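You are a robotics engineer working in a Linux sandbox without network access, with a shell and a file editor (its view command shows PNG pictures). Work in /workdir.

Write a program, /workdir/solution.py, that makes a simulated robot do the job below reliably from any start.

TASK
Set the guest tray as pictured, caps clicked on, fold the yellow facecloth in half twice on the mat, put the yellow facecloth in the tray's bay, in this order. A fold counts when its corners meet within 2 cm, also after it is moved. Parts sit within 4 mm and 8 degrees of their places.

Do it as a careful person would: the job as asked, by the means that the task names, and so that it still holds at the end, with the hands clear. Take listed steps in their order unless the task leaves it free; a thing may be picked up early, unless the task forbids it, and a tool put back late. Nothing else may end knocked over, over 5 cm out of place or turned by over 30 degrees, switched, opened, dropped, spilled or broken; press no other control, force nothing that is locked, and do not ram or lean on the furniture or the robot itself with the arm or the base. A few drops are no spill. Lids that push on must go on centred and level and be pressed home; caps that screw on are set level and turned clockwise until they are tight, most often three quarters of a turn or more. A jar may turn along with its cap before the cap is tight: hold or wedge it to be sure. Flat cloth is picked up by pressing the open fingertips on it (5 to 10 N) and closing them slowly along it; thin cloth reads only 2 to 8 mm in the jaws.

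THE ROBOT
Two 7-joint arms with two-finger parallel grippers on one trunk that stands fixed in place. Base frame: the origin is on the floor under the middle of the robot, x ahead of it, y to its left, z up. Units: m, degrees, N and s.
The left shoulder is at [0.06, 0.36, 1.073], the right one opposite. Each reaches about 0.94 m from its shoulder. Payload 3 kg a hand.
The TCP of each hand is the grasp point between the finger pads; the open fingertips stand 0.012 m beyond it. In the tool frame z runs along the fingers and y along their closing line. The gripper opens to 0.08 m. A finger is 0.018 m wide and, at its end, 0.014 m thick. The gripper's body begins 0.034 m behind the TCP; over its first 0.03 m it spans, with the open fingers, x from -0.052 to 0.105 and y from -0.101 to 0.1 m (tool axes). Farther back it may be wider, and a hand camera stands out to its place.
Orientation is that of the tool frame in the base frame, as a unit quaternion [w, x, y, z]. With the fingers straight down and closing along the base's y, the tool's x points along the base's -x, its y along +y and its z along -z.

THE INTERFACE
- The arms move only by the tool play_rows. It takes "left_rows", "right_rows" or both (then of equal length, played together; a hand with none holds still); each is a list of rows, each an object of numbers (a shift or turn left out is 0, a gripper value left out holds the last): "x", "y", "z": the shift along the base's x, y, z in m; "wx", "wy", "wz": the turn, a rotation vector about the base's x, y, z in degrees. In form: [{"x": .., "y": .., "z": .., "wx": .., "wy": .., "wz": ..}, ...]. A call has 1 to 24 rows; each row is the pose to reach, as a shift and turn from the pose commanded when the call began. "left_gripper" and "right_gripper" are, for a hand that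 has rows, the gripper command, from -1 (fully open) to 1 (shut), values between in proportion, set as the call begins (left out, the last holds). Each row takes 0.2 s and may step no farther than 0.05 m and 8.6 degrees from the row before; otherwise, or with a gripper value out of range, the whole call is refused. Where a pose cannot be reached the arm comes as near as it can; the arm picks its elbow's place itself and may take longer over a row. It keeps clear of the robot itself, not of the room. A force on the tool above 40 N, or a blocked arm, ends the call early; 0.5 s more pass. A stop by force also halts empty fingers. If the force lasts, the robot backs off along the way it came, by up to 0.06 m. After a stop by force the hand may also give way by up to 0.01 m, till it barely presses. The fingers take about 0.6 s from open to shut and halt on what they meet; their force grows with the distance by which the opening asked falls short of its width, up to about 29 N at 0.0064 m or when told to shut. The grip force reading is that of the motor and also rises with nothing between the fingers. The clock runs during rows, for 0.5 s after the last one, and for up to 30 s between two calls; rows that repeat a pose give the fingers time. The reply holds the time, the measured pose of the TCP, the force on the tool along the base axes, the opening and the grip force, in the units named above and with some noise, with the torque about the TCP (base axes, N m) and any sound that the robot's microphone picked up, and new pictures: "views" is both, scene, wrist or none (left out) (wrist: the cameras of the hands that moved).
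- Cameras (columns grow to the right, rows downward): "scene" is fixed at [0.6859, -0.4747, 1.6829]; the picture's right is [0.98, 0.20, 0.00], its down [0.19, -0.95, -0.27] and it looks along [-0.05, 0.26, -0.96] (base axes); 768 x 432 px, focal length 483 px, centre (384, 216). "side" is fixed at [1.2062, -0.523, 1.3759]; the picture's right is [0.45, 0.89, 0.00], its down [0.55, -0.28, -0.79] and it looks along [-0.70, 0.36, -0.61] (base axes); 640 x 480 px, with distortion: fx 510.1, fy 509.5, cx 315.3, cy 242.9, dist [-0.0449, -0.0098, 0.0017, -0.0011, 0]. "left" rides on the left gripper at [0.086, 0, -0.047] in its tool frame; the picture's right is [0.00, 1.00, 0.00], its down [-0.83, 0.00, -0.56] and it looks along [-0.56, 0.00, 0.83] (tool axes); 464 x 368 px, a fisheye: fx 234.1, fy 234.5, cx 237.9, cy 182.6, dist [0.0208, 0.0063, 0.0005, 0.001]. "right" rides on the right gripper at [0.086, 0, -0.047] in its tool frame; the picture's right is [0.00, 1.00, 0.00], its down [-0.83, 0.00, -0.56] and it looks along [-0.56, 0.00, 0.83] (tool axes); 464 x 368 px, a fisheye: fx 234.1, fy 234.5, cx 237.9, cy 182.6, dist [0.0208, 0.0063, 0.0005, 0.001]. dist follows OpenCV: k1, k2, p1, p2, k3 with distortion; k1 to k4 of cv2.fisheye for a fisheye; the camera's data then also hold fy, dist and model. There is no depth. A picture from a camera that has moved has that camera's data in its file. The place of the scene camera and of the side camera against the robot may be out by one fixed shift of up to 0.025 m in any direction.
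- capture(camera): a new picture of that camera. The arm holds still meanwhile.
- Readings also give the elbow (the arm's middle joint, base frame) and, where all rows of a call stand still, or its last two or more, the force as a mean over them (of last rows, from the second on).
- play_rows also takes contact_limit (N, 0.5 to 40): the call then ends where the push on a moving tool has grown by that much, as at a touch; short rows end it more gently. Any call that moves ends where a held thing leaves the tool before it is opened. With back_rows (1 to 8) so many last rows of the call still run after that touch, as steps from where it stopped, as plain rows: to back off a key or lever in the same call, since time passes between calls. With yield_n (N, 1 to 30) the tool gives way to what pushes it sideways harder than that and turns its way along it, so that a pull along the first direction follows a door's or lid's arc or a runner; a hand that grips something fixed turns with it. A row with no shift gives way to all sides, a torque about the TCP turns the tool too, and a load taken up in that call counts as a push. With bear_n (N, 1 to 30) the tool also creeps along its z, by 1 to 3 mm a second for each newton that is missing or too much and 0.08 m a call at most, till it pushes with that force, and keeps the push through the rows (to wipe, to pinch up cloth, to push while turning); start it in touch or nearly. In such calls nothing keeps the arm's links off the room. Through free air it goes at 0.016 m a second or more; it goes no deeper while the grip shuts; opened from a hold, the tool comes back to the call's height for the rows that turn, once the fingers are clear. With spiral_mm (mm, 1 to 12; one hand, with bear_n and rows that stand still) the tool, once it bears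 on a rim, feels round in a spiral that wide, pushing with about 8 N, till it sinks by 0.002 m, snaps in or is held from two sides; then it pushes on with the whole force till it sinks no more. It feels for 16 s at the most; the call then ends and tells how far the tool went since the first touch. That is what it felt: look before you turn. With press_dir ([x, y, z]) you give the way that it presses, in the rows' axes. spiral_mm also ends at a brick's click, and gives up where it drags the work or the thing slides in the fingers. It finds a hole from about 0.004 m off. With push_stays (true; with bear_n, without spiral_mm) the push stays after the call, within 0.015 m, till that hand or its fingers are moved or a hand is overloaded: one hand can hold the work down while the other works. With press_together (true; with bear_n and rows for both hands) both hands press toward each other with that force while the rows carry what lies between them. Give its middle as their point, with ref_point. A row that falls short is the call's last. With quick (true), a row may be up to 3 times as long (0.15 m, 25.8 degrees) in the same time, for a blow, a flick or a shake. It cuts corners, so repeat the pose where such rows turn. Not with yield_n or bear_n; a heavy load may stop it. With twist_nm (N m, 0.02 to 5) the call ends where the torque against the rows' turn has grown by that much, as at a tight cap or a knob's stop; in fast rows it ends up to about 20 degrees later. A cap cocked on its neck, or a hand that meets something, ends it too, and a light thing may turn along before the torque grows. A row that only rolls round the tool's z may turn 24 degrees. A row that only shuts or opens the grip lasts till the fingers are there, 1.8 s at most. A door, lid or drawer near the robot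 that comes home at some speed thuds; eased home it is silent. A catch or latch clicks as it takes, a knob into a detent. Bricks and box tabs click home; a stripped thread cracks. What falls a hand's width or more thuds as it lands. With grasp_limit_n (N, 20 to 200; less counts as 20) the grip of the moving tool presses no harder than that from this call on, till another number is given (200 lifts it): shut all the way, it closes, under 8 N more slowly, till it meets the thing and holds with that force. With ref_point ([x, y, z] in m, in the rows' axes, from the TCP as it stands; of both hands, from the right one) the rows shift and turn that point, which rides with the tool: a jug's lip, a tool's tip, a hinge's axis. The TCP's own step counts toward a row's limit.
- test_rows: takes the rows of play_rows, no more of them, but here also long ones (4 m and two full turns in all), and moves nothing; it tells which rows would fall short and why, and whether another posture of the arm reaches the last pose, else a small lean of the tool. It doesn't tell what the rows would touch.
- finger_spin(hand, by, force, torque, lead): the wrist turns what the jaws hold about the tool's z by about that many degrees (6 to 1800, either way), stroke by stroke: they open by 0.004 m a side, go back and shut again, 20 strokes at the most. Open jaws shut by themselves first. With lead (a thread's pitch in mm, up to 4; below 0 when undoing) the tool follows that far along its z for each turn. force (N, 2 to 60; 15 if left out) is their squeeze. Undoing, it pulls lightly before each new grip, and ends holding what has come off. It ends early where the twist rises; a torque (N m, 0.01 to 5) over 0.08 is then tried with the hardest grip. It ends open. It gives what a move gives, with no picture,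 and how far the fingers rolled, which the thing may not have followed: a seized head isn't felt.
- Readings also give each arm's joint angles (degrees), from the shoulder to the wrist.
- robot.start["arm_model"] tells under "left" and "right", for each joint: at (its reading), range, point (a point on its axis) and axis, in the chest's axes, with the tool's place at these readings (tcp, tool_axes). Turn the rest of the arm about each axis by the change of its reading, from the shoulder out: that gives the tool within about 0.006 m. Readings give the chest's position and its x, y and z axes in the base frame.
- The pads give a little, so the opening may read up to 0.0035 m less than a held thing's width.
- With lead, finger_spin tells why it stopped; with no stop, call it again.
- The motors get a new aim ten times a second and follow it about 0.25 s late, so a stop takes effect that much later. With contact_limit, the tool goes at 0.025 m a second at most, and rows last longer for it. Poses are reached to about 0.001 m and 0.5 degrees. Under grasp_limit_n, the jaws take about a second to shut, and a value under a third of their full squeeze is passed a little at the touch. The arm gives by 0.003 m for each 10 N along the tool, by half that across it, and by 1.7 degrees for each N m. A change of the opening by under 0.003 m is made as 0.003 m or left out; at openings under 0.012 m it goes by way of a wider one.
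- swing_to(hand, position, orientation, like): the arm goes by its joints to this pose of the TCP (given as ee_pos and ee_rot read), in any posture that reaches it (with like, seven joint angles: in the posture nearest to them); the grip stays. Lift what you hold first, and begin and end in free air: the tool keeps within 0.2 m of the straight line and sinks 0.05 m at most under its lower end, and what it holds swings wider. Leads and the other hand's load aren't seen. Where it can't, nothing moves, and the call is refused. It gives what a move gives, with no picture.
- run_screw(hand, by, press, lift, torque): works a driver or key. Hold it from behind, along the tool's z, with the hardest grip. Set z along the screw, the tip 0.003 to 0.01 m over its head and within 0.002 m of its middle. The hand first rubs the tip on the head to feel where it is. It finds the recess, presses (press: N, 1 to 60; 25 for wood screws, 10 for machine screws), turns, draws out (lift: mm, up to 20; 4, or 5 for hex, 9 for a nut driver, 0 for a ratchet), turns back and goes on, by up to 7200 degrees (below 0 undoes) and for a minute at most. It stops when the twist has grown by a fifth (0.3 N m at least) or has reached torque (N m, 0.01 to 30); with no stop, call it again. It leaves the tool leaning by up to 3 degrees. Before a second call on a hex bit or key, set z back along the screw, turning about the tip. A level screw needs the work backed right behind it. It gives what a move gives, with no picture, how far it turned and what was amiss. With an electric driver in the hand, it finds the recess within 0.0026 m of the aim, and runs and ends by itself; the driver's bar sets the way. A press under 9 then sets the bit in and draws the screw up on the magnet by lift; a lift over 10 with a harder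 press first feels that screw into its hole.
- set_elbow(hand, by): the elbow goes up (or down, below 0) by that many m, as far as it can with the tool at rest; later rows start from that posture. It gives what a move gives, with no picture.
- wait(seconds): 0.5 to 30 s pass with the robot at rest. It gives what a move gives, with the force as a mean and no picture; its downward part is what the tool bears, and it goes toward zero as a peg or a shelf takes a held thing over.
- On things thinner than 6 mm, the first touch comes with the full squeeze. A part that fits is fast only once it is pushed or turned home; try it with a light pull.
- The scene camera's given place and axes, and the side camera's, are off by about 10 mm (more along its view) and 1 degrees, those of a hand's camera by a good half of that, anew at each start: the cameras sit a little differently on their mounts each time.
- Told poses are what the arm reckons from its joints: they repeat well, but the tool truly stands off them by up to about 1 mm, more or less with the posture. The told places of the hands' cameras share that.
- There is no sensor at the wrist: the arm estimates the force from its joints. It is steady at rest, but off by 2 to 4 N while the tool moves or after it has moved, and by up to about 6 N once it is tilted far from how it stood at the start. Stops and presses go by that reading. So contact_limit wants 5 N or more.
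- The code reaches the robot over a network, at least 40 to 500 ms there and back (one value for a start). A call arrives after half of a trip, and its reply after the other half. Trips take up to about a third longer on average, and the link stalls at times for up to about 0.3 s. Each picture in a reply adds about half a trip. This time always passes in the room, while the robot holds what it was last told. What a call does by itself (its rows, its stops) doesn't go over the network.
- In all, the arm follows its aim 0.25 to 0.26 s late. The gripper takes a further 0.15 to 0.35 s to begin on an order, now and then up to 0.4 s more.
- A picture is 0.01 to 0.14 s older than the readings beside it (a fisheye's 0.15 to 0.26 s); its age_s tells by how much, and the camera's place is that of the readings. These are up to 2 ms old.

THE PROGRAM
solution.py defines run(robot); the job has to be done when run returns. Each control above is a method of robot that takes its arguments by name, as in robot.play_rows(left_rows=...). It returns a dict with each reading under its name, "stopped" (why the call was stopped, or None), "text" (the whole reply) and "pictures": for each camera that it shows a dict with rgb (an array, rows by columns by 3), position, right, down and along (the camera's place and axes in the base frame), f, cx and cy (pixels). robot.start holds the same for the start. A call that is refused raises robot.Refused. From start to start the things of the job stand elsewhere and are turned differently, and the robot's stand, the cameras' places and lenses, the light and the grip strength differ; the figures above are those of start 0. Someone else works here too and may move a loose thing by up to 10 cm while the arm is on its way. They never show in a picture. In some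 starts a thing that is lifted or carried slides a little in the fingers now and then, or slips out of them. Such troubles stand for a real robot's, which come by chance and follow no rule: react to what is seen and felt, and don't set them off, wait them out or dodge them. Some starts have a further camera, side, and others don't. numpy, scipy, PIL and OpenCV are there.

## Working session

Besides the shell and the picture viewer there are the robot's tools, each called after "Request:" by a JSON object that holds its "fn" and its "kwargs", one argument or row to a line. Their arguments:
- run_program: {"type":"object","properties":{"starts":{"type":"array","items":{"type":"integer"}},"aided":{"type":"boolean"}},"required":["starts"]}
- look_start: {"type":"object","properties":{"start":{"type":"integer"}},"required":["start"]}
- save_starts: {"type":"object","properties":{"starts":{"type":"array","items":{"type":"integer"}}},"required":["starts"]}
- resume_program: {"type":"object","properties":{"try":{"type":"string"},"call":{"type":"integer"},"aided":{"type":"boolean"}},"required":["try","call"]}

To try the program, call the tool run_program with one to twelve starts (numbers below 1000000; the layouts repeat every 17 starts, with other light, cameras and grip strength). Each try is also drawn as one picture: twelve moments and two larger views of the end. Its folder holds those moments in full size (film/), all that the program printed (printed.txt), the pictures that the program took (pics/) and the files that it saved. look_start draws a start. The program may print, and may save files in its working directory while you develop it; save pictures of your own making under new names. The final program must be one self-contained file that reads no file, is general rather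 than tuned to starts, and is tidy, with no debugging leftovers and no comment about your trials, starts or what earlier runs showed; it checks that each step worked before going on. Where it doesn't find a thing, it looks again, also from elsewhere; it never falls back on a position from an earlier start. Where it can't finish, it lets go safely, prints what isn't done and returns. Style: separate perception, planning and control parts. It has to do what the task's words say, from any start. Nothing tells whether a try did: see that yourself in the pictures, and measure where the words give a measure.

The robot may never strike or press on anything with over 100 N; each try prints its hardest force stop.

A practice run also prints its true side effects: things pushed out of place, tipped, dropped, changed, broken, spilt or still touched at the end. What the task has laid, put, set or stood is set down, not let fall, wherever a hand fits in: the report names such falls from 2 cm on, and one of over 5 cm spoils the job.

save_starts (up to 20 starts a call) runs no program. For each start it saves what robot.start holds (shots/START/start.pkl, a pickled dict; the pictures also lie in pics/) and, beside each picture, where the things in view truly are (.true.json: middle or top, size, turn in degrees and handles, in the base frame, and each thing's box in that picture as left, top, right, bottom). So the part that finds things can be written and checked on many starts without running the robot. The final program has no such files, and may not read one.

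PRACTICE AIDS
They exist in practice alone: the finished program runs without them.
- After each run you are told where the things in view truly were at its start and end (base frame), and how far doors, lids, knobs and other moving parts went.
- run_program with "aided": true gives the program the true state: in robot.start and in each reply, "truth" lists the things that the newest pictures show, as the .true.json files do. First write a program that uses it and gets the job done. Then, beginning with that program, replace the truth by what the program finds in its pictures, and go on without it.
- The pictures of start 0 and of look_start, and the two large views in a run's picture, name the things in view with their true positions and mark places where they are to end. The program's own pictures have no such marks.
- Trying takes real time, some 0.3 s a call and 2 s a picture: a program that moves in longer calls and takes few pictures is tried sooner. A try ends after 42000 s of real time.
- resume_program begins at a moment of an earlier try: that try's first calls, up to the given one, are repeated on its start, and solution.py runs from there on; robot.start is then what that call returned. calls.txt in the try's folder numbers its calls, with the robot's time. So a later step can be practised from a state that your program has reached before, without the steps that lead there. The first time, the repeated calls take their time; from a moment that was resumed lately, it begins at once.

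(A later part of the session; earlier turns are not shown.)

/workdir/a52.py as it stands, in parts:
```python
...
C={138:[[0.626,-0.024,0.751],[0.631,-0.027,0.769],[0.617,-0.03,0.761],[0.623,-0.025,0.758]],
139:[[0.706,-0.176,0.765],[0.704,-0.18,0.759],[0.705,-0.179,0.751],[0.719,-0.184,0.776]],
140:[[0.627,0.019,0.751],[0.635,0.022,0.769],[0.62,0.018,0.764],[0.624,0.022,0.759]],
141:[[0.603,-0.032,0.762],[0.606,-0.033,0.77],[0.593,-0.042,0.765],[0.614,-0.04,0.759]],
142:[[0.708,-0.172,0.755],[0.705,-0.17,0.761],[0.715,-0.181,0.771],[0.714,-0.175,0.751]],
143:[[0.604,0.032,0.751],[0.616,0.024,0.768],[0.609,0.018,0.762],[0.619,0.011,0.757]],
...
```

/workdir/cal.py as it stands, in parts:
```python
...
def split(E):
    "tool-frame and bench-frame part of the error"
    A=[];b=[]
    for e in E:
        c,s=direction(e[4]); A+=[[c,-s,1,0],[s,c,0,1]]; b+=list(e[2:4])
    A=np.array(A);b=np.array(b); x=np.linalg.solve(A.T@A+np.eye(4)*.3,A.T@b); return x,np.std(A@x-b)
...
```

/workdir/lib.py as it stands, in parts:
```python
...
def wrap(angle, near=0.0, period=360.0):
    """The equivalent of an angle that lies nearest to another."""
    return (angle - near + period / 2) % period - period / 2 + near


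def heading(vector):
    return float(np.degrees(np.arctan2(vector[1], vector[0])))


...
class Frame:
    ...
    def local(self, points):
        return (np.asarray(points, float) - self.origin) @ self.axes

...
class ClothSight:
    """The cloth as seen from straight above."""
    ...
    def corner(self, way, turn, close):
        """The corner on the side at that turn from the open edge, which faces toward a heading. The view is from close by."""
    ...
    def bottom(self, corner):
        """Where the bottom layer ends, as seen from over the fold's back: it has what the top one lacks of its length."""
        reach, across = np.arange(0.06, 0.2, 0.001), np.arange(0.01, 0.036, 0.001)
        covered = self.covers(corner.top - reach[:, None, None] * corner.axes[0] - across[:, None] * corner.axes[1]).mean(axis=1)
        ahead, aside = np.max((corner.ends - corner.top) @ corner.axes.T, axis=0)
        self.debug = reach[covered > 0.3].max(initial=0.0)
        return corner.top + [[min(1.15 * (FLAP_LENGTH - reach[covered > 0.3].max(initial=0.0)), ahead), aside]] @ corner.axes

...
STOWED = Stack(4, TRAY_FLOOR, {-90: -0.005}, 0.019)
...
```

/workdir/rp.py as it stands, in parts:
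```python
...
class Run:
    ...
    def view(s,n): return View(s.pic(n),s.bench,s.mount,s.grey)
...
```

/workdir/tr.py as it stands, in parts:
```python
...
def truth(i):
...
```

```bash
cd /workdir && cat src/e_plan2.py && cat src/d_cloth.py
```

```text
# ======================================================================================
# Planning: the cloth
# ======================================================================================

PINCH_OPENING, PINCH_HEIGHT = 0.044, 0.018
OVER_BOARD, TOW_LAG = 0.28, 0.095
TOW_LANE = np.array([[-0.17, 0.02, 0.06], [-0.12, 0.017, 0.085], [-0.052, 0.01, 0.085], [0.008, 0.003, 0.05]])
LEAST_SPAN, EDGE_SPAN = 0.15, 0.24
LEAST_SLIDE, SLIDE_GAIN = 0.007, 1.25
LAY_FROM, LAY_TO = np.array([0.22, -0.025, 0.31]), np.array([-0.085, -0.025, 0.032])
LAY_FROM_ONE, LAY_TO_ONE = (0.24, -0.15), (-0.11, 0.08)


@dataclass(frozen=True)
class Nip:
    """A pinch at the edge of so many layers, so far in.

    The hand tilts for its outer finger to reach under them all, and sweeps inward as it shuts
    so that its inner finger does not draw the top layer out of line.
    Where the fingertips may miss the cloth, they hover over the ground: they would judder along it.
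    """
    layers: int
    opening: float
    inset: float
    press: float
    tilt: float = 0.0
    sweep: float = 0.0
    hover: float = 0.0

    @property
    def surface(self):
        return MAT_TOP + self.layers * CLOTH_THICKNESS


@dataclass(frozen=True)
class Stack:
    """The folded cloth on a ground of that height. Its corners meet on the sides at some turns from its open edge.

    For each turn, the aim tells how far beyond the bottom corner the top one is best laid, since the inner layers stand out.
    Corners that are seen up to the fair gap apart will do.
    """
    layers: int
    ground: float
    aims: dict
    fair: float

    @property
    def surface(self):
        return self.ground + self.layers * CLOTH_THICKNESS

    def slides(self, corners):
        """The spots and shifts of the slides that bring the top corners to their aims. Sliding four layers back would ruck them."""
        for aim, corner in zip(self.aims.values(), corners):
            short = (corner.under[0] - corner.top) @ corner.axes[0] + aim
            if LEAST_SLIDE < (abs(short) if self.layers == 2 else short) < 0.08 / self.layers:
                yield corner.top - [0.03 + np.clip(-short, 0, 0.025), 0.035] @ corner.axes, SLIDE_GAIN * short * corner.axes[0]


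@dataclass(frozen=True)
class Fold:
    """A fold in half: the flap travels toward a heading. Each hand is given with the share of the edge that it pinches and its lead.

    It stops short of the other edge by that lead, since the pinched hem unrolls when it is let go.
    The skew lays the flap to the left: the next fold pushes its inner layer out the other way.
    """
    way: float
    hands: tuple
    nip: Nip
    skew: float
    stack: Stack


ONE_LAYER = Nip(1, 0.044, 0.016, 8)
LOOSE_TIP = Nip(1, 0.044, 0.0, 8, hover=0.0025)
BUNCH = Nip(2, 0.06, 0.0, 10, hover=0.002)
TWO_LAYERS = Nip(2, 0.054, 0.016, 12, 9, 0.027)
FOUR_LAYERS = Nip(4, 0.076, 0.027, 12, 10, 0.016)
HALVED = Stack(2, MAT_TOP, {90: -0.003, -90: 0.006}, 0.021)
QUARTERED = Stack(4, MAT_TOP, {-90: -0.002}, 0.0185)
STOWED = Stack(4, TRAY_FLOOR, {-90: -0.005}, 0.019)
FIRST_FOLD = Fold(180, (("right", 0.085, 0.052), ("left", 0.915, 0.065)), ONE_LAYER, 0.009, HALVED)
SECOND_FOLD = Fold(-90, (("right", 0.52, 0.042),), TWO_LAYERS, 0.0, QUARTERED)


def tilted(hand_pose, way, tilt):
    """The pose, rolled so that the fingers point toward a heading along which the jaws close."""
    return np.array([*hand_pose[:5], tilt * np.sign(wrap(way - hand_pose[3]))])


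def side_by_side(middle, z, course, span):
    """Both hands with their cameras outward; course is the heading from the right to the left one."""
    half = span / 2 * direction(course)
    return {"left": pose(middle + half, z, course - 180), "right": pose(middle - half, z, course)}


class ClothPlanner:
    """Chooses where the hands pinch the cloth, and the ways they carry it. A station is a pose for each hand."""

    def __init__(self, scene, arms, left_rest):
        self.scene, self.arms, self.left_rest = scene, arms, left_rest
        self.chance = np.random.default_rng(0)

    def routes(self, stations):
        """The stations as a route for each hand."""
        return {side: [self.arms[side].eased(station[side]) for station in stations] for side in stations[0]}

    def approach(self, poses):
        """The stations that lead to a pinch: first the right hand stands over its spot, then the left one."""
        over = {side: at_height(hand_pose, OVER_BOARD if len(poses) == 2 else 0.1) for side, hand_pose in poses.items()}
        return [{**over, "left": self.left_rest}] * (len(poses) == 2) + [over, poses]

    def is_clear(self, stations):
        """Whether the hands keep off each other, and off all that stands on the bench, along these stations."""
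        points = obstacles(self.scene)
        paths = {side: [step for start, end in zip(route, route[1:]) for step in line(start, end, 4)]
                 for side, route in self.routes(stations).items()}
        for station in (dict(zip(paths, steps)) for steps in zip(*paths.values())):
            for side, hand_pose in station.items():
                others = [self.arms[other].bulk(station[other]) for other in station if other != side]
                if (clearance(self.arms[side], hand_pose, PINCH_OPENING, points) < 0.002
                        or any(clearance(self.arms[side], hand_pose, PINCH_OPENING, bulk) < 0.012 for bulk in others)):
                    return False
        return True

    def pinch(self, side, choices):
        """The cost and the pose of the easiest of these pinches, leaning if the room or the reach asks for it."""
        planner, points = Planner(self.scene, self.arms[side]), obstacles(self.scene)
        for pitch in (0, -10, 10, -20, 20):
            poses = [hand_pose + [0, 0, 0, 0, pitch, 0] for hand_pose in choices]
            costs = [planner.strain(hand_pose, PINCH_OPENING, points, 0.003) for hand_pose in poses]
            if np.isfinite(min(costs)):
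                return (min(costs) + abs(pitch) / 8) / 10, self.arms[side].wound(poses[np.argmin(costs)])
        return np.inf, None

    @staticmethod
    def spot(sight, tip, yaw):
        """The spot nearest to a tip with cloth between the fingers and table under them, and how far off it is."""
        cells = Chart(tip.xy - 0.08, tip.xy + 0.08, 0.002).xy.reshape(-1, 2)
        cells = cells[np.all(cells > np.array([TABLE_END, TABLE_FRONT]) + 0.025, axis=1) & (cells[:, 0] < MAT_HALF[0] + 0.005)]
        cells = cells[sight.covers(cells)]
        jaws = Frame.level(0, 0, 0, yaw)(rectangle(0.006, 0.015, 0))[:, :2]
        costs = (np.linalg.norm(cells - tip.xy - 0.021 * direction(tip.inward), axis=1)
                 + 0.004 * np.sum(~sight.covers(cells[:, None] + jaws), axis=1))
        return (cells[np.argmin(costs)], costs.min()) if len(cells) else (tip.xy, np.inf)

    def _pair(self, sight, left, right, released):
        """The cost and the poses of pinching these tips with the left and the right hand."""
        course = wrap(heading(left.xy - right.xy), 100)
        (left, left_off), (right, right_off) = (self.spot(sight, tip, course) for tip in (left, right))
        room = min(distance_to_segment(left, self.arms["right"].shoulder[:2], right),
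                   distance_to_segment(right, self.arms["left"].shoulder[:2], left))
        if room < 0.13 or length(left - right) < LEAST_SPAN:
            return np.inf, None
        left_cost, left_pose = self.pinch("left", [pose(left, PINCH_HEIGHT, course - 180)])
        right_cost, right_pose = self.pinch("right", [pose(right, PINCH_HEIGHT, course)])
        cost = left_cost + right_cost + 12 * (left_off + right_off) + 5 * max(0.17 - room, 0)
        if not np.isfinite(cost) or abs(right_pose[3] - course) + abs(left_pose[3] - course + 180) > 1:
            return np.inf, None
        if released and max(length(left - released["left"]), length(right - released["right"])) < 0.07:
            cost += 1.0
        return cost, {"left": left_pose, "right": right_pose}

    def opening_grips(self, sight, doubt, released):
        """Pinches that may open the cloth up, the likeliest first: two corners of one edge if such show.

        The two spots that the hands have just released would only give the same heap again.
        """
        tips = sorted(sight.tips, key=lambda tip: -tip.merit)[:7]
        choices = []
        for tip in tips:
            for other in tips:
                if length(tip.xy - other.xy) > LEAST_SPAN:
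                    cost, poses = self._pair(sight, tip, other, released)
                    choices.append((cost - sight.promise(tip, other), poses))
            for yaw in (tip.inward - 90, tip.inward):
                xy, off = self.spot(sight, tip, yaw)
                cost, hand_pose = self.pinch("right", [pose(xy, PINCH_HEIGHT, yaw + turn) for turn in (0, 180)])
                choices.append((cost + 12 * off - tip.merit + 2.2, {"right": hand_pose}))
        choices = [(cost + doubt * self.chance.normal(), poses) for cost, poses in choices if np.isfinite(cost)]
        return [poses for _, poses in sorted(choices, key=lambda choice: choice[0])]

    @staticmethod
    def hanging(poses):
        """The stations that lift the pinched cloth clear and bring it to where it is laid down from."""
        if len(poses) == 1:
            return [{"right": at_height(poses["right"], 0.2)}, {"right": pose(LAY_FROM_ONE, 0.37, 135)}]
        left, right = poses["left"][:2], poses["right"][:2]
        middle, course = (left + right) / 2, wrap(heading(left - right), 100)
        span = np.clip(0.9 * length(left - right), LEAST_SPAN, EDGE_SPAN - 0.035)
        return [side_by_side(middle + (LAY_FROM[:2] - middle) * k ** 2, LAY_FROM[2] * k ** 0.6, course + (90 - course) * k, span)
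                for k in (0.2, 0.4, 0.6, 0.8, 1)]

    @staticmethod
    def stretching(span):
        return [side_by_side(LAY_FROM[:2], LAY_FROM[2], 90, span)]

    @staticmethod
    def laying(span=None):
        """The stations that lay the hanging cloth down, drawing it along a little; from one hand if there is no span."""
        if span is None:
            return [{"right": step} for step in line(pose(LAY_FROM_ONE, 0.37, 135), pose(LAY_TO_ONE, 0.032, 135), 4)]
        return [side_by_side(step[:2], step[2], 90, span) for step in line(LAY_FROM, LAY_TO, 4)]

    def nipping(self, side, edge, share, nip, turns):
        """The pose for a pinch at that share of an edge, with the hand at one of these turns from the way in, or None."""
        way = heading(edge[1] - edge[0]) + 90
        xy = edge[0] + share * (edge[1] - edge[0]) + nip.inset * direction(way)
        return self.pinch(side, [tilted(pose(xy, nip.surface + FINGERTIP, way + turn), way, nip.tilt) for turn in turns])[1]

    def folding(self, sight, fold, anchors=None):
        """The pinch for a fold and the stations of the arc that carries the flap over, or None if it cannot be made.

        Each hand goes by the corner next to it and the one that this has to meet: the anchors, or else those in the outline.
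        """
        edges = sight.edges(fold.way)
        poses, starts, ends = {}, {}, {}
        for side, share, lead in fold.hands:
            poses[side] = self.nipping(side, edges[0], share, fold.nip, [-90 * HANDED[side]] if len(fold.hands) == 2 else [-90, 90])
            if poses[side] is None:
                return None
            corner, goal = anchors or edges[:, round(share)]
            way = heading(goal - corner)
            starts[side] = poses[side] + pose((fold.nip.sweep + 0.008) * direction(way), 0, 0)
            aside = (starts[side][:2] - corner) @ direction(way + 90) + fold.skew
            xy = Frame.level(*goal, 0, way)([-lead, aside, 0])
            ends[side] = tilted(pose(xy, 2 * fold.nip.surface + 0.014, poses[side][3]), way, -2 * fold.nip.tilt)
        arc = [{side: raised(starts[side] + (ends[side] - starts[side]) * (1 - np.cos(angle)) / 2, 0.085 * np.sin(angle)) for side in poses}
               for angle in np.linspace(0, np.pi, 9)[1:]]
        return poses, arc

    def close_look(self, spot, yaw):
        """The lowest pose from which the right hand can look down on a spot, turned from that yaw only if need be."""
        arm, points = self.arms["right"], obstacles(self.scene)
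        for height, turn in product(np.arange(0.14, 0.26, 0.03), sorted(range(-165, 181, 15), key=abs)):
            hand_pose = arm.wound(overhead(spot, height, yaw + turn))
            if (hand_pose is not None and CRAMPED_STRETCH < arm.stretch(hand_pose) < EASY_STRETCH
                    and clearance(arm, hand_pose, FULL_OPENING, points) > 0.012):
                return hand_pose
        return arm.within_reach(overhead(spot, 0.27, yaw))

    def stowing(self, sight):
        """The pinch at the last fold's back and the stations that tow the cloth into the bay, or None.

        Its open edge trails on the ground all the way: if it hung free, its layers would fan out and get tucked under.
        The hand turns no sooner than the cloth swings in behind it.
        """
        back, _ = sight.edges(SECOND_FOLD.way)
        hand_pose = self.nipping("right", back, 0.5, FOUR_LAYERS, [-90])
        if hand_pose is None:
            return None
        lane = self.scene.tray(TOW_LANE)
        start, corner = (np.array([hand_pose[0], y, lane[0, 2]]) for y in (hand_pose[1], lane[0, 1]))
        bend = [(1 - k) ** 2 * start + 2 * k * (1 - k) * corner + k ** 2 * lane[0] for k in np.linspace(0.15, 0.83, 5)]
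        stations, course, last = [], hand_pose[3] - 90, start
        for point, tilt in zip([*bend, *lane], [0] * 7 + [5, 12]):
            course, last = wrap(heading((point - last)[:2] + TOW_LAG * direction(course)), course), point
            stations.append({"right": tilted(pose(point, point[2], course + 90), course, tilt)})
        return {"right": hand_pose}, stations

    def fetching(self, sight):
        """A pinch in the middle of the cloth and the stations that carry it to the middle of the mat, or None."""
        height = PINCH_HEIGHT + self.scene.support(sight.middle) + 2 * CLOTH_THICKNESS
        hand_pose = self.pinch("right", [pose(sight.middle, height, yaw) for yaw in range(0, 360, 30)])[1]
        if hand_pose is None:
            return None
        stations = [at_height(hand_pose, 0.3), pose((0.06, -0.04), 0.3, hand_pose[3]), pose((-0.03, -0.02), 0.05, hand_pose[3])]
        return {"right": hand_pose}, [{"right": step} for step in stations]


# ======================================================================================
# Perception: the cloth
# ======================================================================================

CLOTH_SIDE, CLOTH_THICKNESS, FLAP_LENGTH = 0.25, 0.006, 0.1235
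LAYER_STEP, STRIPE_TINT, CORNER_WEAR = 0.0095, 0.7, (0.0025, 0.001)
CLOTH_CHART = Chart((-0.3, -0.3), (0.42, 0.26), 0.001)


@dataclass
class Tip:
    """A point that stands out of the cloth's outline; its merit tells how like a true corner it is."""
    xy: np.ndarray
    inward: float
    merit: float
    index: int


@dataclass
class Corner:
    """Where the layers of a fold end, on one side of its open edge; the axes point out of that edge and out of that side.

    The ends are the corners that show in the outline. Those under are reckoned to lie there, the bottom one first.
    """
    axes: np.ndarray
    top: np.ndarray
    ends: np.ndarray
    under: np.ndarray = None

    @property
    def stacked(self):
        return np.vstack([self.under, self.top])

    @property
    def overhang(self):
        return np.max((self.top - self.under) @ self.axes[1])

    @property
    def gap(self):
        """How far the corners lie apart."""
        points = np.vstack([self.stacked, self.ends])
        return np.linalg.norm(points[:, None] - points, axis=2).max()


class ClothSight:
    """The cloth as seen from straight above."""

    def __init__(self, view, z=0.009):
        self.view, self.z = view, z
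        yellow = cv2.dilate(cloth_mask(view).astype(np.uint8), disc(2))
        near = cv2.dilate(yellow, disc(8))
        on_mat = silhouette(view, resample(rectangle(*MAT_HALF - 0.006, MAT_TOP), 0.02))
        redness, yellowness = np.moveaxis(view.chroma - view.grey, 2, 0)
        not_green = ((redness > -0.05) & (view.light + yellowness > np.percentile(view.light, 70) - 0.6)) | (view.light > 5.4)
        body = cv2.morphologyEx(np.where(on_mat, near * not_green, yellow), cv2.MORPH_OPEN, disc(1)) > 0
        self.mask = cv2.erode((CLOTH_CHART.of(view, body, z) > 0.5).astype(np.uint8), disc(3)) > 0
        pale = cv2.morphologyEx((body & (view.likeness("yellow") < 0.45)).astype(np.uint8), cv2.MORPH_OPEN, disc(2))
        self.stripes = CLOTH_CHART.of(view, pale, z) > 0.5
        self.area = self.mask.sum() * CLOTH_CHART.cell ** 2
        contours = cv2.findContours(self.mask.astype(np.uint8), cv2.RETR_EXTERNAL, cv2.CHAIN_APPROX_NONE)[0]
        self.outline = np.zeros((0, 2))
        if contours:
            cells = ndimage.gaussian_filter1d(max(contours, key=len)[::-1, 0].astype(float), 1.5, axis=0, mode="wrap")
            self.outline = resample(CLOTH_CHART.low + cells * CLOTH_CHART.cell, 0.003)

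    def covers(self, xy):
        cells = np.moveaxis((np.asarray(xy) - CLOTH_CHART.low)[..., ::-1] / CLOTH_CHART.cell, -1, 0)
        return ndimage.map_coordinates(self.mask, cells, order=0)

    def _bend(self, span):
        """How sharply the outline turns at each point, taken over that span to either side."""
        step = round(span / length(self.outline[1] - self.outline[0]))
        before, after = self.outline - np.roll(self.outline, step, 0), np.roll(self.outline, -step, 0) - self.outline
        turn = np.arctan2(after[:, 1], after[:, 0]) - np.arctan2(before[:, 1], before[:, 0])
        return wrap(np.degrees(turn)), after - before

    @cached_property
    def tips(self):
        (sharp, _), (broad, inward) = self._bend(0.009), self._bend(0.03)
        strength = sharp + broad
        stripes = CLOTH_CHART.xy[self.stripes]
        tips = []
        for k in np.flatnonzero((strength == ndimage.maximum_filter1d(strength, 15, mode="wrap")) & (broad > 25)):
            reach = np.linalg.norm(stripes - self.outline[k], axis=1)
            striped = min(np.sum((reach > 0.02) & (reach < 0.055)) / 400, 1) - min(np.sum(reach < 0.015) / 60, 1)
            merit = min(sharp[k], 85) / 85 + min(broad[k], 90) / 90 + 0.6 * striped - 1.5
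            tips.append(Tip(self.outline[k], heading(inward[k]), merit, k))
        return tips

    def promise(self, tip, other):
        """How likely two tips are the ends of one edge of the cloth."""
        steps = abs(wrap(tip.index - other.index, 0, len(self.outline)))
        run = steps * np.linalg.norm(np.diff(self.outline, axis=0), axis=1).mean()
        too_far = np.clip((length(tip.xy - other.xy) - CLOTH_SIDE - 0.01) / 0.03, 0, 1)
        return tip.merit + other.merit - 1.3 * min(abs(run - CLOTH_SIDE) / 0.04, 1) - 3 * too_far

    def edges(self, way):
        """The corners of the edge that faces away from that heading and of the one that faces it, each left to right."""
        back_to_front = self.corners[np.argsort(self.corners @ direction(way))].reshape(2, 2, 2)
        return np.array([edge[np.argsort(edge @ direction(way - 90))] for edge in back_to_front])

    def is_whole(self):
        """Whether all of the outline lies within the picture."""
        return len(self.outline) and self.view.shows(np.column_stack([self.outline, np.full(len(self.outline), self.z)]), 8).all()

    def is_folded(self, stack, way):
        """Whether the outline is the rectangle of that stack, with its open edge toward a heading."""
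        box = np.prod(cv2.minAreaRect(self.outline.astype(np.float32))[1])
        width = np.ptp(self.outline @ direction(heading(np.diff(self.edges(way), axis=0).sum((0, 1))) + 90))
        return (0.93 < stack.layers * self.area / CLOTH_SIDE ** 2 < 1.3 and self.area > 0.83 * box
                and -0.007 < width - 2 * CLOTH_SIDE / stack.layers < 0.034)

    def is_flat(self, pucker):
        """Whether all four corners lie out; the sides may be puckered by so much."""
        corners = self.corners
        sides, diagonals = (np.linalg.norm(corners - np.roll(corners, k, 0), axis=1) for k in (1, 2))
        return (self.area > 0.93 * CLOTH_SIDE * (CLOTH_SIDE - pucker) and np.abs(sides - CLOTH_SIDE).max() < 0.013 + pucker
                and diagonals.min() > np.sqrt(2) * CLOTH_SIDE - 0.02)

    @cached_property
    def middle(self):
        """The spot that lies deepest within the outline."""
        depth = cv2.distanceTransform(self.mask.astype(np.uint8), cv2.DIST_L2, 3)
        return CLOTH_CHART.xy[np.unravel_index(np.argmax(depth), depth.shape)]

    @cached_property
    def corners(self):
        """The corners of the largest quadrilateral in the outline, anticlockwise."""
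        hull = cv2.convexHull(self.outline.astype(np.float32))[:, 0]
        box = cv2.boxPoints(cv2.minAreaRect(hull))
        middle = box.mean(0)
        return np.array([hull[np.argmax((hull - middle) @ (corner - middle))] for corner in box], float)

    def corner(self, way, turn, close):
        """The corner on the side at that turn from the open edge, which faces toward a heading. The view is from close by."""
        back, front = self.edges(way + turn)[1][::np.sign(turn)]
        axes = direction(heading(front - back) + np.array([0, turn]))
        rim = self.outline[np.linalg.norm(self.outline - front, axis=1) < 0.05]
        ends = rim[np.argmax(rim @ (direction(np.arange(25, 66, 10)) @ axes).T, axis=0)] + CORNER_WEAR @ axes
        top = (ends @ axes.T).max(0) @ axes
        for inset in (0.014, 0.003):
            for along, across in (axes, axes[::-1]):
                top = top + self._top_edge(close, top - inset * across, along, -across) * along
        return Corner(axes, top, ends)

    def bottom(self, corner):
        """Where the bottom layer ends, as seen from over the fold's back: it has what the top one lacks of its length."""
        reach, across = np.arange(0.06, 0.2, 0.001), np.arange(0.01, 0.036, 0.001)
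        covered = self.covers(corner.top - reach[:, None, None] * corner.axes[0] - across[:, None] * corner.axes[1]).mean(axis=1)
        ahead, aside = np.max((corner.ends - corner.top) @ corner.axes.T, axis=0)
        self.debug = reach[covered > 0.3].max(initial=0.0)
        return corner.top + [[min(1.15 * (FLAP_LENGTH - reach[covered > 0.3].max(initial=0.0)), ahead), aside]] @ corner.axes

    def _top_edge(self, view, spot, outward, inward):
        """How far outward from a spot the top layer ends: at the first step down in brightness, in a band that lies inward of it."""
        along, across = np.arange(-0.05, 0.05, 0.0005), np.arange(0.0, 0.03, 0.0005)
        band = spot + along[:, None, None] * outward + across[:, None] * inward
        last = along[self.covers(band[:, :30]).any(axis=1)].max(initial=along[0])
        pixels = view.project(with_height(band, self.z + CLOTH_THICKNESS))
        red, blue = (view.sample(np.log(view.rgb[..., channel] + 4.0), pixels, 0) for channel in (0, 2))
        pale = ndimage.gaussian_filter(red - blue, 2) - view.grey.sum() < STRIPE_TINT
        plain = ~ndimage.binary_dilation(pale & (along < last - 0.003)[:, None], iterations=4)
        fall = -ndimage.gaussian_filter1d(red, 1.5, axis=0, order=1)
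        slants = np.linspace(-0.45, 0.45, 19)
        by_slant = np.array([self._steps(fall, plain, slant) for slant in slants])
        steps = by_slant.max(0) * (along < last + 0.002)
        peaks = np.flatnonzero((steps > LAYER_STEP) & (steps == ndimage.maximum_filter1d(steps, 11)))
        return min([last, *(along[k] - slants[np.argmax(by_slant[:, k])] * across.mean() for k in peaks[:1])])

    @staticmethod
    def _steps(fall, plain, slant):
        """How sharply the plain cloth in a band darkens at each point of its length, across lines with that slant."""
        rows, columns = np.indices(fall.shape)
        total, share = (ndimage.map_coordinates(1.0 * image, [rows + slant * (columns - columns.mean()), columns], order=1).mean(1)
                        for image in (fall.clip(-0.025, 0.025) * plain, plain))
        profile = total / np.sqrt(share + 0.05)
        return profile - ndimage.median_filter(profile, 21).clip(0)
```

```bash
cd /workdir && nproc && for d in runs/065_*; do echo $d $(ls -tr --full-time $d/pics | sed -n 2p | awk '{print $7}' | cut -c1-8) $(ls -t --full-time $d/pics | sed -n 2p | awk '{print $7}'| cut -c1-8) $(ls $d/pics/*.png | wc -l) $(wc -l < $d/calls.txt) $(stat -c %y $d/calls.txt | cut -c12-19); done; cat rp.py pp.py
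```

```text
2
runs/065_start138 00:00:00 00:00:00 100 539 00:00:00
runs/065_start139 00:00:00 00:00:00 104 532 00:00:00
runs/065_start140 00:00:00 00:00:00 149 1093 00:00:00
runs/065_start141 00:00:00 00:00:00 100 499 00:00:00
runs/065_start142 00:00:00 00:00:00 110 741 00:00:00
runs/065_start143 00:00:00 00:00:00 114 541 00:00:00
runs/065_start144 00:00:00 00:00:00 124 818 00:00:00
runs/065_start145 00:00:00 00:00:00 102 496 00:00:00
runs/065_start146 00:00:00 00:00:00 98 550 00:00:00
runs/065_start147 00:00:00 00:00:00 96 503 00:00:00
runs/065_start148 00:00:00 00:00:00 132 863 00:00:00
runs/065_start149 00:00:00 00:00:00 163 1207 00:00:00
"replay helpers for final-build runs"
from off import *
import json
from PIL import Image
class Run:
    def __init__(s,name):
        s.d='/workdir/runs/'+name; s.k=int(name.split('start')[1])
        s.ns=sorted(int(f.split('/')[-1].split('_')[0]) for f in glob.glob(s.d+'/pics/*_right.png'))
        b=true_bench(s.k); views=[View(s.pic(n),b) for n in s.ns[1:7]]
        s.grey=np.median([v.grey for v in views],axis=0)
        for v in views: v.grey=s.grey
        s.bench,s.mount,share=calibrate(views,b,(45,30,20,12,6,3,2,2),None)
        st=pickle.load(open(f'/workdir/shots/{s.k%17}/start.pkl','rb'))
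        chest=Frame(np.array(st['chest position']),np.array(st['chest axes']).T); s.arm=Arm(s.bench.local(chest(st['arm_model']['right']['point'][0])))
    def pic(s,n):
        f=glob.glob(s.d+'/pics/%03d_right.png'%n)[0]
        d=json.load(open(f[:-3]+'json')); d['rgb']=np.array(Image.open(f).convert('RGB')); return d
    def view(s,n): return View(s.pic(n),s.bench,s.mount,s.grey)
P_={p.name:p for p in KIT}
"pp.py run_start n n n ... [scale]: montage of program pictures by call number"
import sys,glob,cv2,numpy as np
r,s=sys.argv[1].split('_'); d=f'runs/{int(r):03d}_start{s}/pics/'
ims=[]
for n in sys.argv[2:]:
    im=cv2.imread(glob.glob(d+'%03d_*.png'%int(n))[0]); im=cv2.resize(im,(400,317),interpolation=cv2.INTER_AREA); cv2.putText(im,n,(5,20),0,.7,(0,0,255),2); ims.append(im)
while len(ims)%3: ims.append(ims[0]*0)
cv2.imwrite('v/a.png',np.vstack([np.hstack(ims[i:i+3]) for i in range(0,len(ims),3)]))
```

```bash
cd /workdir && ./py pp.py 65_141 525 527 536 538 540 549 551 553 && cp v/a.png v/a141.png && ./py pp.py 65_143 561 564 575 577 579 590 592 594 && cp v/a.png v/a143.png
```

```text
(no output)
```

View /workdir/v/a141.png

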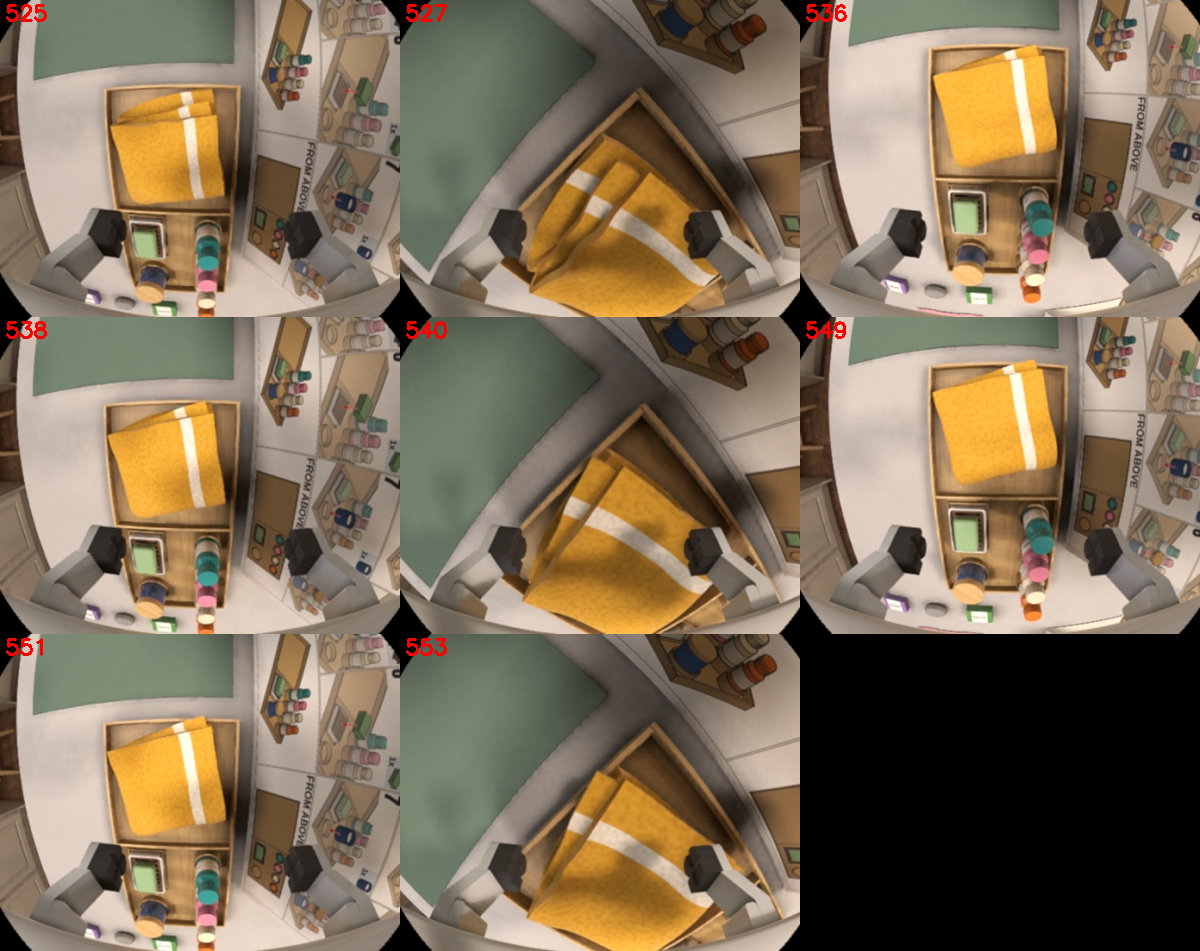

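View /workdir/v/a143.png

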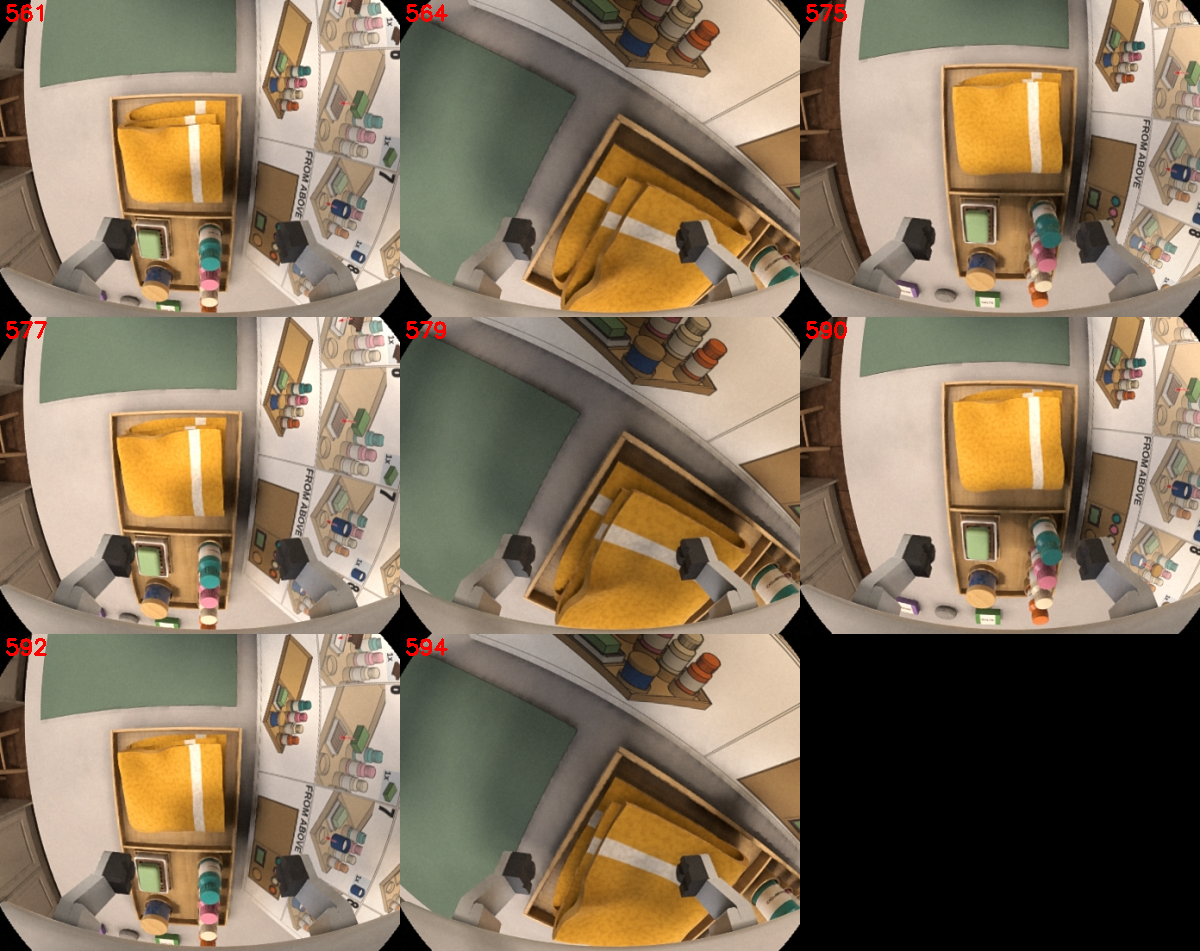

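```bash
cd /workdir && cat > a53.py <<'EOF'
from rp import *
import sys
for k in range(138,150):
    r=Run('065_start%d'%k)
    # last inspections: triples of pictures
    print(k, r.ns[-14:])
EOF
tail -45 runs/065_start143/calls.txt | cut -c1-200; cat off.py | head -40; cat src/j_run.py; for k in 138 139 140 141 142 143 144 145 146 147 148 149; do echo $k $(ls runs/065_start$k/pics/*_right.png | sed 's/.*\///; s/_.*//' | sort -n | tail -16); done
```

```text
497 1008.1 s play_rows
498 1008.9 s play_rows
499 1013.1 s play_rows
500 1017.1 s play_rows
501 1019.3 s play_rows
502 1020.7 s play_rows
503 1023.9 s play_rows
504 1026.7 s play_rows
505 1026.8 s capture
506 1028.3 s play_rows
507 1028.4 s capture
508 1032.0 s play_rows
509 1032.0 s capture
510 1035.4 s play_rows
511 1038.4 s play_rows
512 1040.0 s play_rows
513 1041.6 s play_rows
514 1043.0 s play_rows
515 1044.3 s play_rows
516 1046.7 s play_rows
517 1047.9 s play_rows
518 1050.8 s play_rows
519 1053.5 s play_rows
520 1053.6 s capture
521 1054.9 s play_rows
522 1055.0 s capture
523 1058.6 s play_rows
524 1058.7 s capture
525 1062.1 s play_rows
526 1065.1 s play_rows
527 1066.5 s play_rows
528 1068.0 s play_rows
529 1069.4 s play_rows
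530 1070.8 s play_rows
531 1072.4 s play_rows
532 1073.5 s play_rows
533 1076.5 s play_rows
534 1079.3 s play_rows
535 1079.3 s capture
536 1080.8 s play_rows
537 1080.9 s capture
538 1084.5 s play_rows
539 1084.5 s capture
540 1085.5 s play_rows
541 1086.8 s play_rows
"offline helpers"
import glob,pickle,numpy as np,cv2,importlib,sys
import lib; from lib import *
def load(run,tag=None,camera='right'):
    out=[]
    for f in sorted(glob.glob(f'runs/{run}/d/*.pkl')):
        d=pickle.load(open(f,'rb'))
        if d['camera']==camera and (tag is None or d['tag']==tag): d['n']=int(f.split('/')[-1][:-4]); out.append(d)
    return out
def true_bench(k):
    import tr; m=tr.truth(k%17)['mat']; return Frame.level(*m['top'][:2],.74,m['yaw'])
def ortho(v,xr,yr,z,res=.0005,img=None,frame=None):
    X,Y=np.meshgrid(np.arange(xr[0],xr[1],res),np.arange(yr[1],yr[0],-res)); P=np.stack([X,Y,X*0+z],-1)
    if frame is not None: P=frame(P)
    uv=v.project(P).astype(np.float32); return cv2.remap(v.rgb if img is None else img,uv[...,0],uv[...,1],cv2.INTER_CUBIC)
def tile(ims,cols,name='v/a.png',labels=None):
    H=max(i.shape[0] for i in ims); W=max(i.shape[1] for i in ims); out=np.zeros((H*-(-len(ims)//cols),W*cols,3),np.uint8)
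    for k,i in enumerate(ims):
        if i.dtype!=np.uint8: i=np.clip(i*255,0,255).astype(np.uint8)
        if i.ndim==2: i=np.dstack([i]*3)
        i=i.copy()
        if labels: cv2.putText(i,str(labels[k]),(3,12),0,.42,(0,0,0),3); cv2.putText(i,str(labels[k]),(3,12),0,.42,(255,255,0),1)
        out[k//cols*H:k//cols*H+i.shape[0],k%cols*W:k%cols*W+i.shape[1]]=i
    cv2.imwrite(name,out[:,:,::-1])
NAMES={'teal bottle':'shampoo bottle','pink bottle':'lotion bottle','cream bottle':'shower gel bottle','orange bottle':'bath oil bottle','soap':'guest soap'}
def true_parts(k):
    import json; b=true_bench(k); out={}
    for c in('scene','side'):
        T=json.load(open(f'/workdir/shots/{k%17}/pics/000_{c}.true.json'))['things']; caps=[x for x in T if x['name']=='bottle cap']
        for p in KIT:
            if p.shape is CAP: t=[caps[KIT.index(p)-4]] if len(caps)==4 else []
            else: t=[x for x in T if x['name']==NAMES.get(p.name,p.name)]
            if t: out.setdefault(p,Frame.level(*b.local(t[0]['centre'])[:2],0,t[0]['yaw']-b.yaw))
    return out
np.set_printoptions(suppress=True,precision=2,linewidth=200)

def view_of(d):
    m=d['mounts'].get(d['camera']); return View(d['picture'],Frame(*d['bench']),m and Frame(*m),d['greys'].get(d['camera']))
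def cap(run,n):
    d=pickle.load(open(glob.glob(f'/workdir/runs/{run}/d/{n:03d}.pkl')[0],'rb')); d['n']=n; return d


# ======================================================================================
# The whole job
# ======================================================================================

def withdraw(rig):
    """Lower whatever a hand still holds until it touches, let go and take both hands clear."""
    for side in HANDED:
        if rig.holds_something(side):
            rig.move(side, at_height(rig.pose(side), 0.03), step=0.02, contact_limit=7)
            rig.grip([side], min(rig.width(side) + 0.02, FULL_OPENING))
        rig.move(side, Arm(rig.shoulder(side), side).within_reach(at_height(rig.pose(side), max(rig.pose(side)[2], 0.22))))


def run(robot):
    rig = Rig(robot)
    HOOK(rig)
    to_do = ["set the tray", "fold the facecloth and put it in the bay"]
    try:
        find_mat(rig)
        rest_left_arm(rig)
        calibrate_hand_camera(rig)
        worker = Worker(rig)
        to_do[:1] = [f"put the {part.name} in its place" for part in TraySetter(worker).set_tray()]
        STAGE("tray")
        Folder(worker).fold_and_stow()
        to_do.pop()
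    except (Trouble, robot.Refused) as trouble:
        print(f"Stopped: {trouble}.")
    withdraw(rig)
    print(f"Not done: {'; '.join(to_do)}." if to_do else "The tray is set and the folded facecloth lies in its bay.")
138 466 468 472 494 517 535 537 539 547 550 552 567 569 588 590 592
139 428 452 478 481 510 529 531 533 543 545 547 565 567 583 585 589
140 1019 1022 1036 1059 1088 1105 1107 1109 1118 1120 1122 1137 1139 1156 1158 1160
141 441 465 483 485 487 502 505 523 525 527 536 538 540 549 551 553
142 648 672 693 718 720 741 743 745 755 758 760 776 780 797 799 802
143 481 501 519 521 523 539 541 559 561 564 575 577 579 590 592 594
144 710 732 754 775 799 817 819 821 836 838 840 856 858 875 877 879
145 426 451 471 473 475 486 488 490 506 511 527 529 532 544 546 549
146 450 466 471 473 488 516 540 542 560 562 564 581 583 600 602 605
147 435 459 480 482 484 494 496 498 515 519 536 538 540 550 552 554
148 805 830 850 852 854 864 866 868 883 888 904 906 909 920 922 925
149 1055 1077 1101 1122 1144 1166 1188 1211 1230 1232 1234 1250 1254 1271 1273 1276
```

```bash
cd /workdir && cat lib.py | head -20; cat tr.py; cat > a53.py <<'EOF'
from rp import *
import tr
B={138:[(588,590,592)],139:[(583,585,589)],140:[(1156,1158,1160)],141:[(523,525,527),(536,538,540),(549,551,553)],142:[(797,799,802)],143:[(559,561,564),(575,577,579),(590,592,594)],144:[(875,877,879)],145:[(527,529,532),(544,546,549)],146:[(600,602,605)],147:[(536,538,540),(550,552,554)],148:[(904,906,909),(920,922,925)],149:[(1271,1273,1276)]}
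exec(open('a52.py').read().split('for k,c')[0])
for k in B:
    r=Run('065_start%d'%k); t=tr.truth(k%17); tray=[v for n,v in t.items() if 'tray' in n][0]
    way=wrap(tray['yaw']-r.bench.yaw,0,90)+180
    for a,b,c in B[k]:
        z=(STOWED.ground+2*STOWED.surface)/3
        behind=ClothSight(r.view(a),z); s=ClothSight(r.view(b),z); co=s.corner(way,-90,r.view(c)); co.under=behind.bottom(co)
        print(k,b,'way %.0f ax %.0f'%(way,wrap(heading(co.axes[0])-way)),'gap %.1f'%(co.gap*1e3),'under-top',(co.under[0]-co.top)@co.axes.T*1e3,'ends',((co.ends-co.top)@co.axes.T*1e3)[[0,2,4]].round().tolist(),'top',co.top*1e3,'area %.3f'%(4*s.area/.0625))
    T=r.bench.local(np.array(C[k])); T=T[np.argsort(T[:,2])]
    print('     true rel top (bottom..top)',((T[:,:2]-T[-1,:2])@co.axes.T*1e3).round().tolist(),'top err',((co.top-T[-1,:2])@co.axes.T*1e3).round())
EOF
time ./py a53.py
```

```text
"""Set the guest tray, fold the facecloth twice on the mat and lay it in the tray's bay.

Everything is reckoned in the bench frame: its origin is on the table top under the middle
of the mat, x runs toward the tray, y toward the instruction board and z up. A hand's pose
is the vector (x, y, z, yaw, pitch, roll) in metres and degrees. At yaw 0 the jaws close
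along y and the hand camera looks toward +x; pitch leans the fingers toward the yaw.
"""
from collections import defaultdict
from contextlib import suppress
from dataclasses import dataclass
from functools import cached_property
from itertools import cycle, product

import cv2
import numpy as np
from scipy import ndimage, optimize
from scipy.spatial.transform import Rotation


# ======================================================================================
import pickle,json,numpy as np
def truth(i):
    d={}
    for c in ['scene','side','left','right']:
        try: t=json.load(open(f'shots/{i}/pics/000_{c}.true.json'))['things']
        except: continue
        cnt={}
        for x in t:
            n=x['name']
            if n=='bottle cap': n='cap%s'%(x['centre'][:2],)
            d.setdefault(n,x)
    return d
if __name__=='__main__':
  for i in range(17):
    d=truth(i)
    b=d["tray's bay"]; m=d['mat']
    a=np.radians(b['yaw']); R=np.array([[np.cos(a),np.sin(a)],[-np.sin(a),np.cos(a)]])
    f=lambda p: np.round(R@(np.array(p[:2])-b['top'][:2])*1000).astype(int).tolist()
    print(i,'bay',b['top'],b['yaw'],b['size'],'mat',m['top'],f(m['top']),m['yaw'],m['size'])
    print('   ',' '.join(f"{n.split()[0][:7] if not n.startswith('cap') else 'cap'}{'-'+n.split()[1][0] if n.startswith('soap') else ''}{f(x['centre'])}" for n,x in d.items() if 'centre' in x).replace(', ',','))
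    c=d['yellow facecloth']
    print('    own',[f(p)+[round(p[2]*1000-743)] for p in c['own_corners']],c['lies_open'], 'yaws',[d[k]['yaw'] for k in ['soap dish','soap rest','guest soap']],[d[k]['yaw'] for k in d if 'bottle' in k])
138 590 way 180 ax 8 gap 14.4 under-top [1.72 2.02] ends [[14.0, -2.0], [12.0, 0.0], [10.0, 2.0]] top [215.16 136.67] area 1.065
     true rel top (bottom..top) [[5.0, 4.0], [8.0, 3.0], [14.0, -1.0], [0.0, 0.0]] top err [0. 1.]
139 585 way 180 ax 5 gap 19.9 under-top [14.37  3.19] ends [[20.0, -1.0], [19.0, 2.0], [16.0, 3.0]] top [227.09 138.84] area 1.076
     true rel top (bottom..top) [[14.0, -5.0], [14.0, -7.0], [15.0, -2.0], [0.0, 0.0]] top err [-4. -4.]
140 1158 way 180 ax 7 gap 15.8 under-top [ 6.32 -0.03] ends [[15.0, -4.0], [13.0, -2.0], [11.0, -0.0]] top [219.41 137.32] area 1.028
     true rel top (bottom..top) [[8.0, -2.0], [11.0, 1.0], [15.0, -2.0], [0.0, 0.0]] top err [-0.  0.]
141 525 way 180 ax 8 gap 33.4 under-top [24.72 -1.02] ends [[33.0, -5.0], [32.0, -2.0], [29.0, -1.0]] top [216.88 137.49] area 1.066
141 538 way 180 ax 10 gap 18.1 under-top [13.22 -1.  ] ends [[16.0, -8.0], [13.0, -3.0], [11.0, -1.0]] top [197.12 134.23] area 1.021
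141 551 way 180 ax 13 gap 16.6 under-top [7.47 0.24] ends [[14.0, -8.0], [13.0, -6.0], [6.0, 0.0]] top [191.23 131.32] area 1.018
     true rel top (bottom..top) [[-6.0, -9.0], [3.0, 2.0], [15.0, -6.0], [0.0, 0.0]] top err [-1.  0.]
142 799 way 180 ax 2 gap 16.0 under-top [6.32 6.  ] ends [[15.0, 4.0], [15.0, 4.0], [13.0, 6.0]] top [219.19 139.73] area 1.005
     true rel top (bottom..top) [[5.0, 4.0], [11.0, 2.0], [15.0, 1.0], [0.0, 0.0]] top err [-2. -3.]
143 561 way 180 ax -0 gap 28.5 under-top [24.72  3.24] ends [[28.0, 1.0], [27.0, 3.0], [27.0, 3.0]] top [216.55 141.74] area 1.108
143 577 way 180 ax 1 gap 15.7 under-top [15.21  3.74] ends [[15.0, 2.0], [15.0, 2.0], [13.0, 4.0]] top [203.31 141.58] area 1.064
143 592 way 180 ax 2 gap 10.7 under-top [9.77 2.98] ends [[10.0, 3.0], [10.0, 3.0], [10.0, 3.0]] top [198.73 141.2 ] area 1.045
     true rel top (bottom..top) [[12.0, 8.0], [-3.0, -13.0], [7.0, -6.0], [0.0, 0.0]] top err [1. 2.]
144 877 way 180 ax 5 gap 17.4 under-top [ 6.32 -0.57] ends [[17.0, -2.0], [17.0, -2.0], [15.0, -1.0]] top [222.17 139.54] area 1.048
     true rel top (bottom..top) [[10.0, -1.0], [14.0, -5.0], [18.0, -2.0], [0.0, 0.0]] top err [-0. -1.]
145 529 way 180 ax 9 gap 16.2 under-top [12.55 10.21] ends [[13.0, 8.0], [11.0, 10.0], [11.0, 10.0]] top [207.19 120.06] area 0.992
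145 546 way 180 ax 9 gap 13.3 under-top [10.5   8.21] ends [[10.0, 6.0], [9.0, 8.0], [9.0, 8.0]] top [203.65 120.82] area 0.978
     true rel top (bottom..top) [[6.0, 10.0], [4.0, 8.0], [8.0, 7.0], [0.0, 0.0]] top err [-1.  1.]
146 602 way 180 ax 6 gap 13.0 under-top [8.62 5.5 ] ends [[12.0, 5.0], [12.0, 5.0], [12.0, 5.0]] top [211.62 130.46] area 1.028
     true rel top (bottom..top) [[2.0, 5.0], [6.0, -2.0], [10.0, 3.0], [0.0, 0.0]] top err [-4. -2.]
147 538 way 180 ax 15 gap 15.5 under-top [14.37  4.92] ends [[15.0, 3.0], [13.0, 5.0], [13.0, 5.0]] top [211.22 120.84] area 0.996
147 552 way 180 ax 16 gap 9.9 under-top [7.47 4.24] ends [[9.0, 3.0], [9.0, 3.0], [7.0, 4.0]] top [204.49 119.  ] area 1.007
     true rel top (bottom..top) [[1.0, 0.0], [3.0, 2.0], [8.0, 1.0], [0.0, 0.0]] top err [-3. -2.]
148 906 way 180 ax 9 gap 16.1 under-top [14.37  5.66] ends [[16.0, 4.0], [14.0, 6.0], [14.0, 6.0]] top [208.96 129.59] area 1.023
148 922 way 180 ax 8 gap 12.0 under-top [8.62 5.69] ends [[12.0, -1.0], [9.0, 4.0], [6.0, 6.0]] top [202.27 128.86] area 1.033
     true rel top (bottom..top) [[6.0, 6.0], [1.0, -4.0], [9.0, -1.0], [0.0, 0.0]] top err [-2. -2.]
149 1273 way 180 ax 4 gap 17.1 under-top [ 4.02 -1.03] ends [[16.0, -5.0], [15.0, -3.0], [12.0, -1.0]] top [222.35 141.15] area 1.038
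     true rel top (bottom..top) [[5.0, 1.0], [10.0, -1.0], [16.0, -3.0], [0.0, 0.0]] top err [ 0. -1.]
real	0m9.332s
user	0m8.742s
sys	0m0.673s
```

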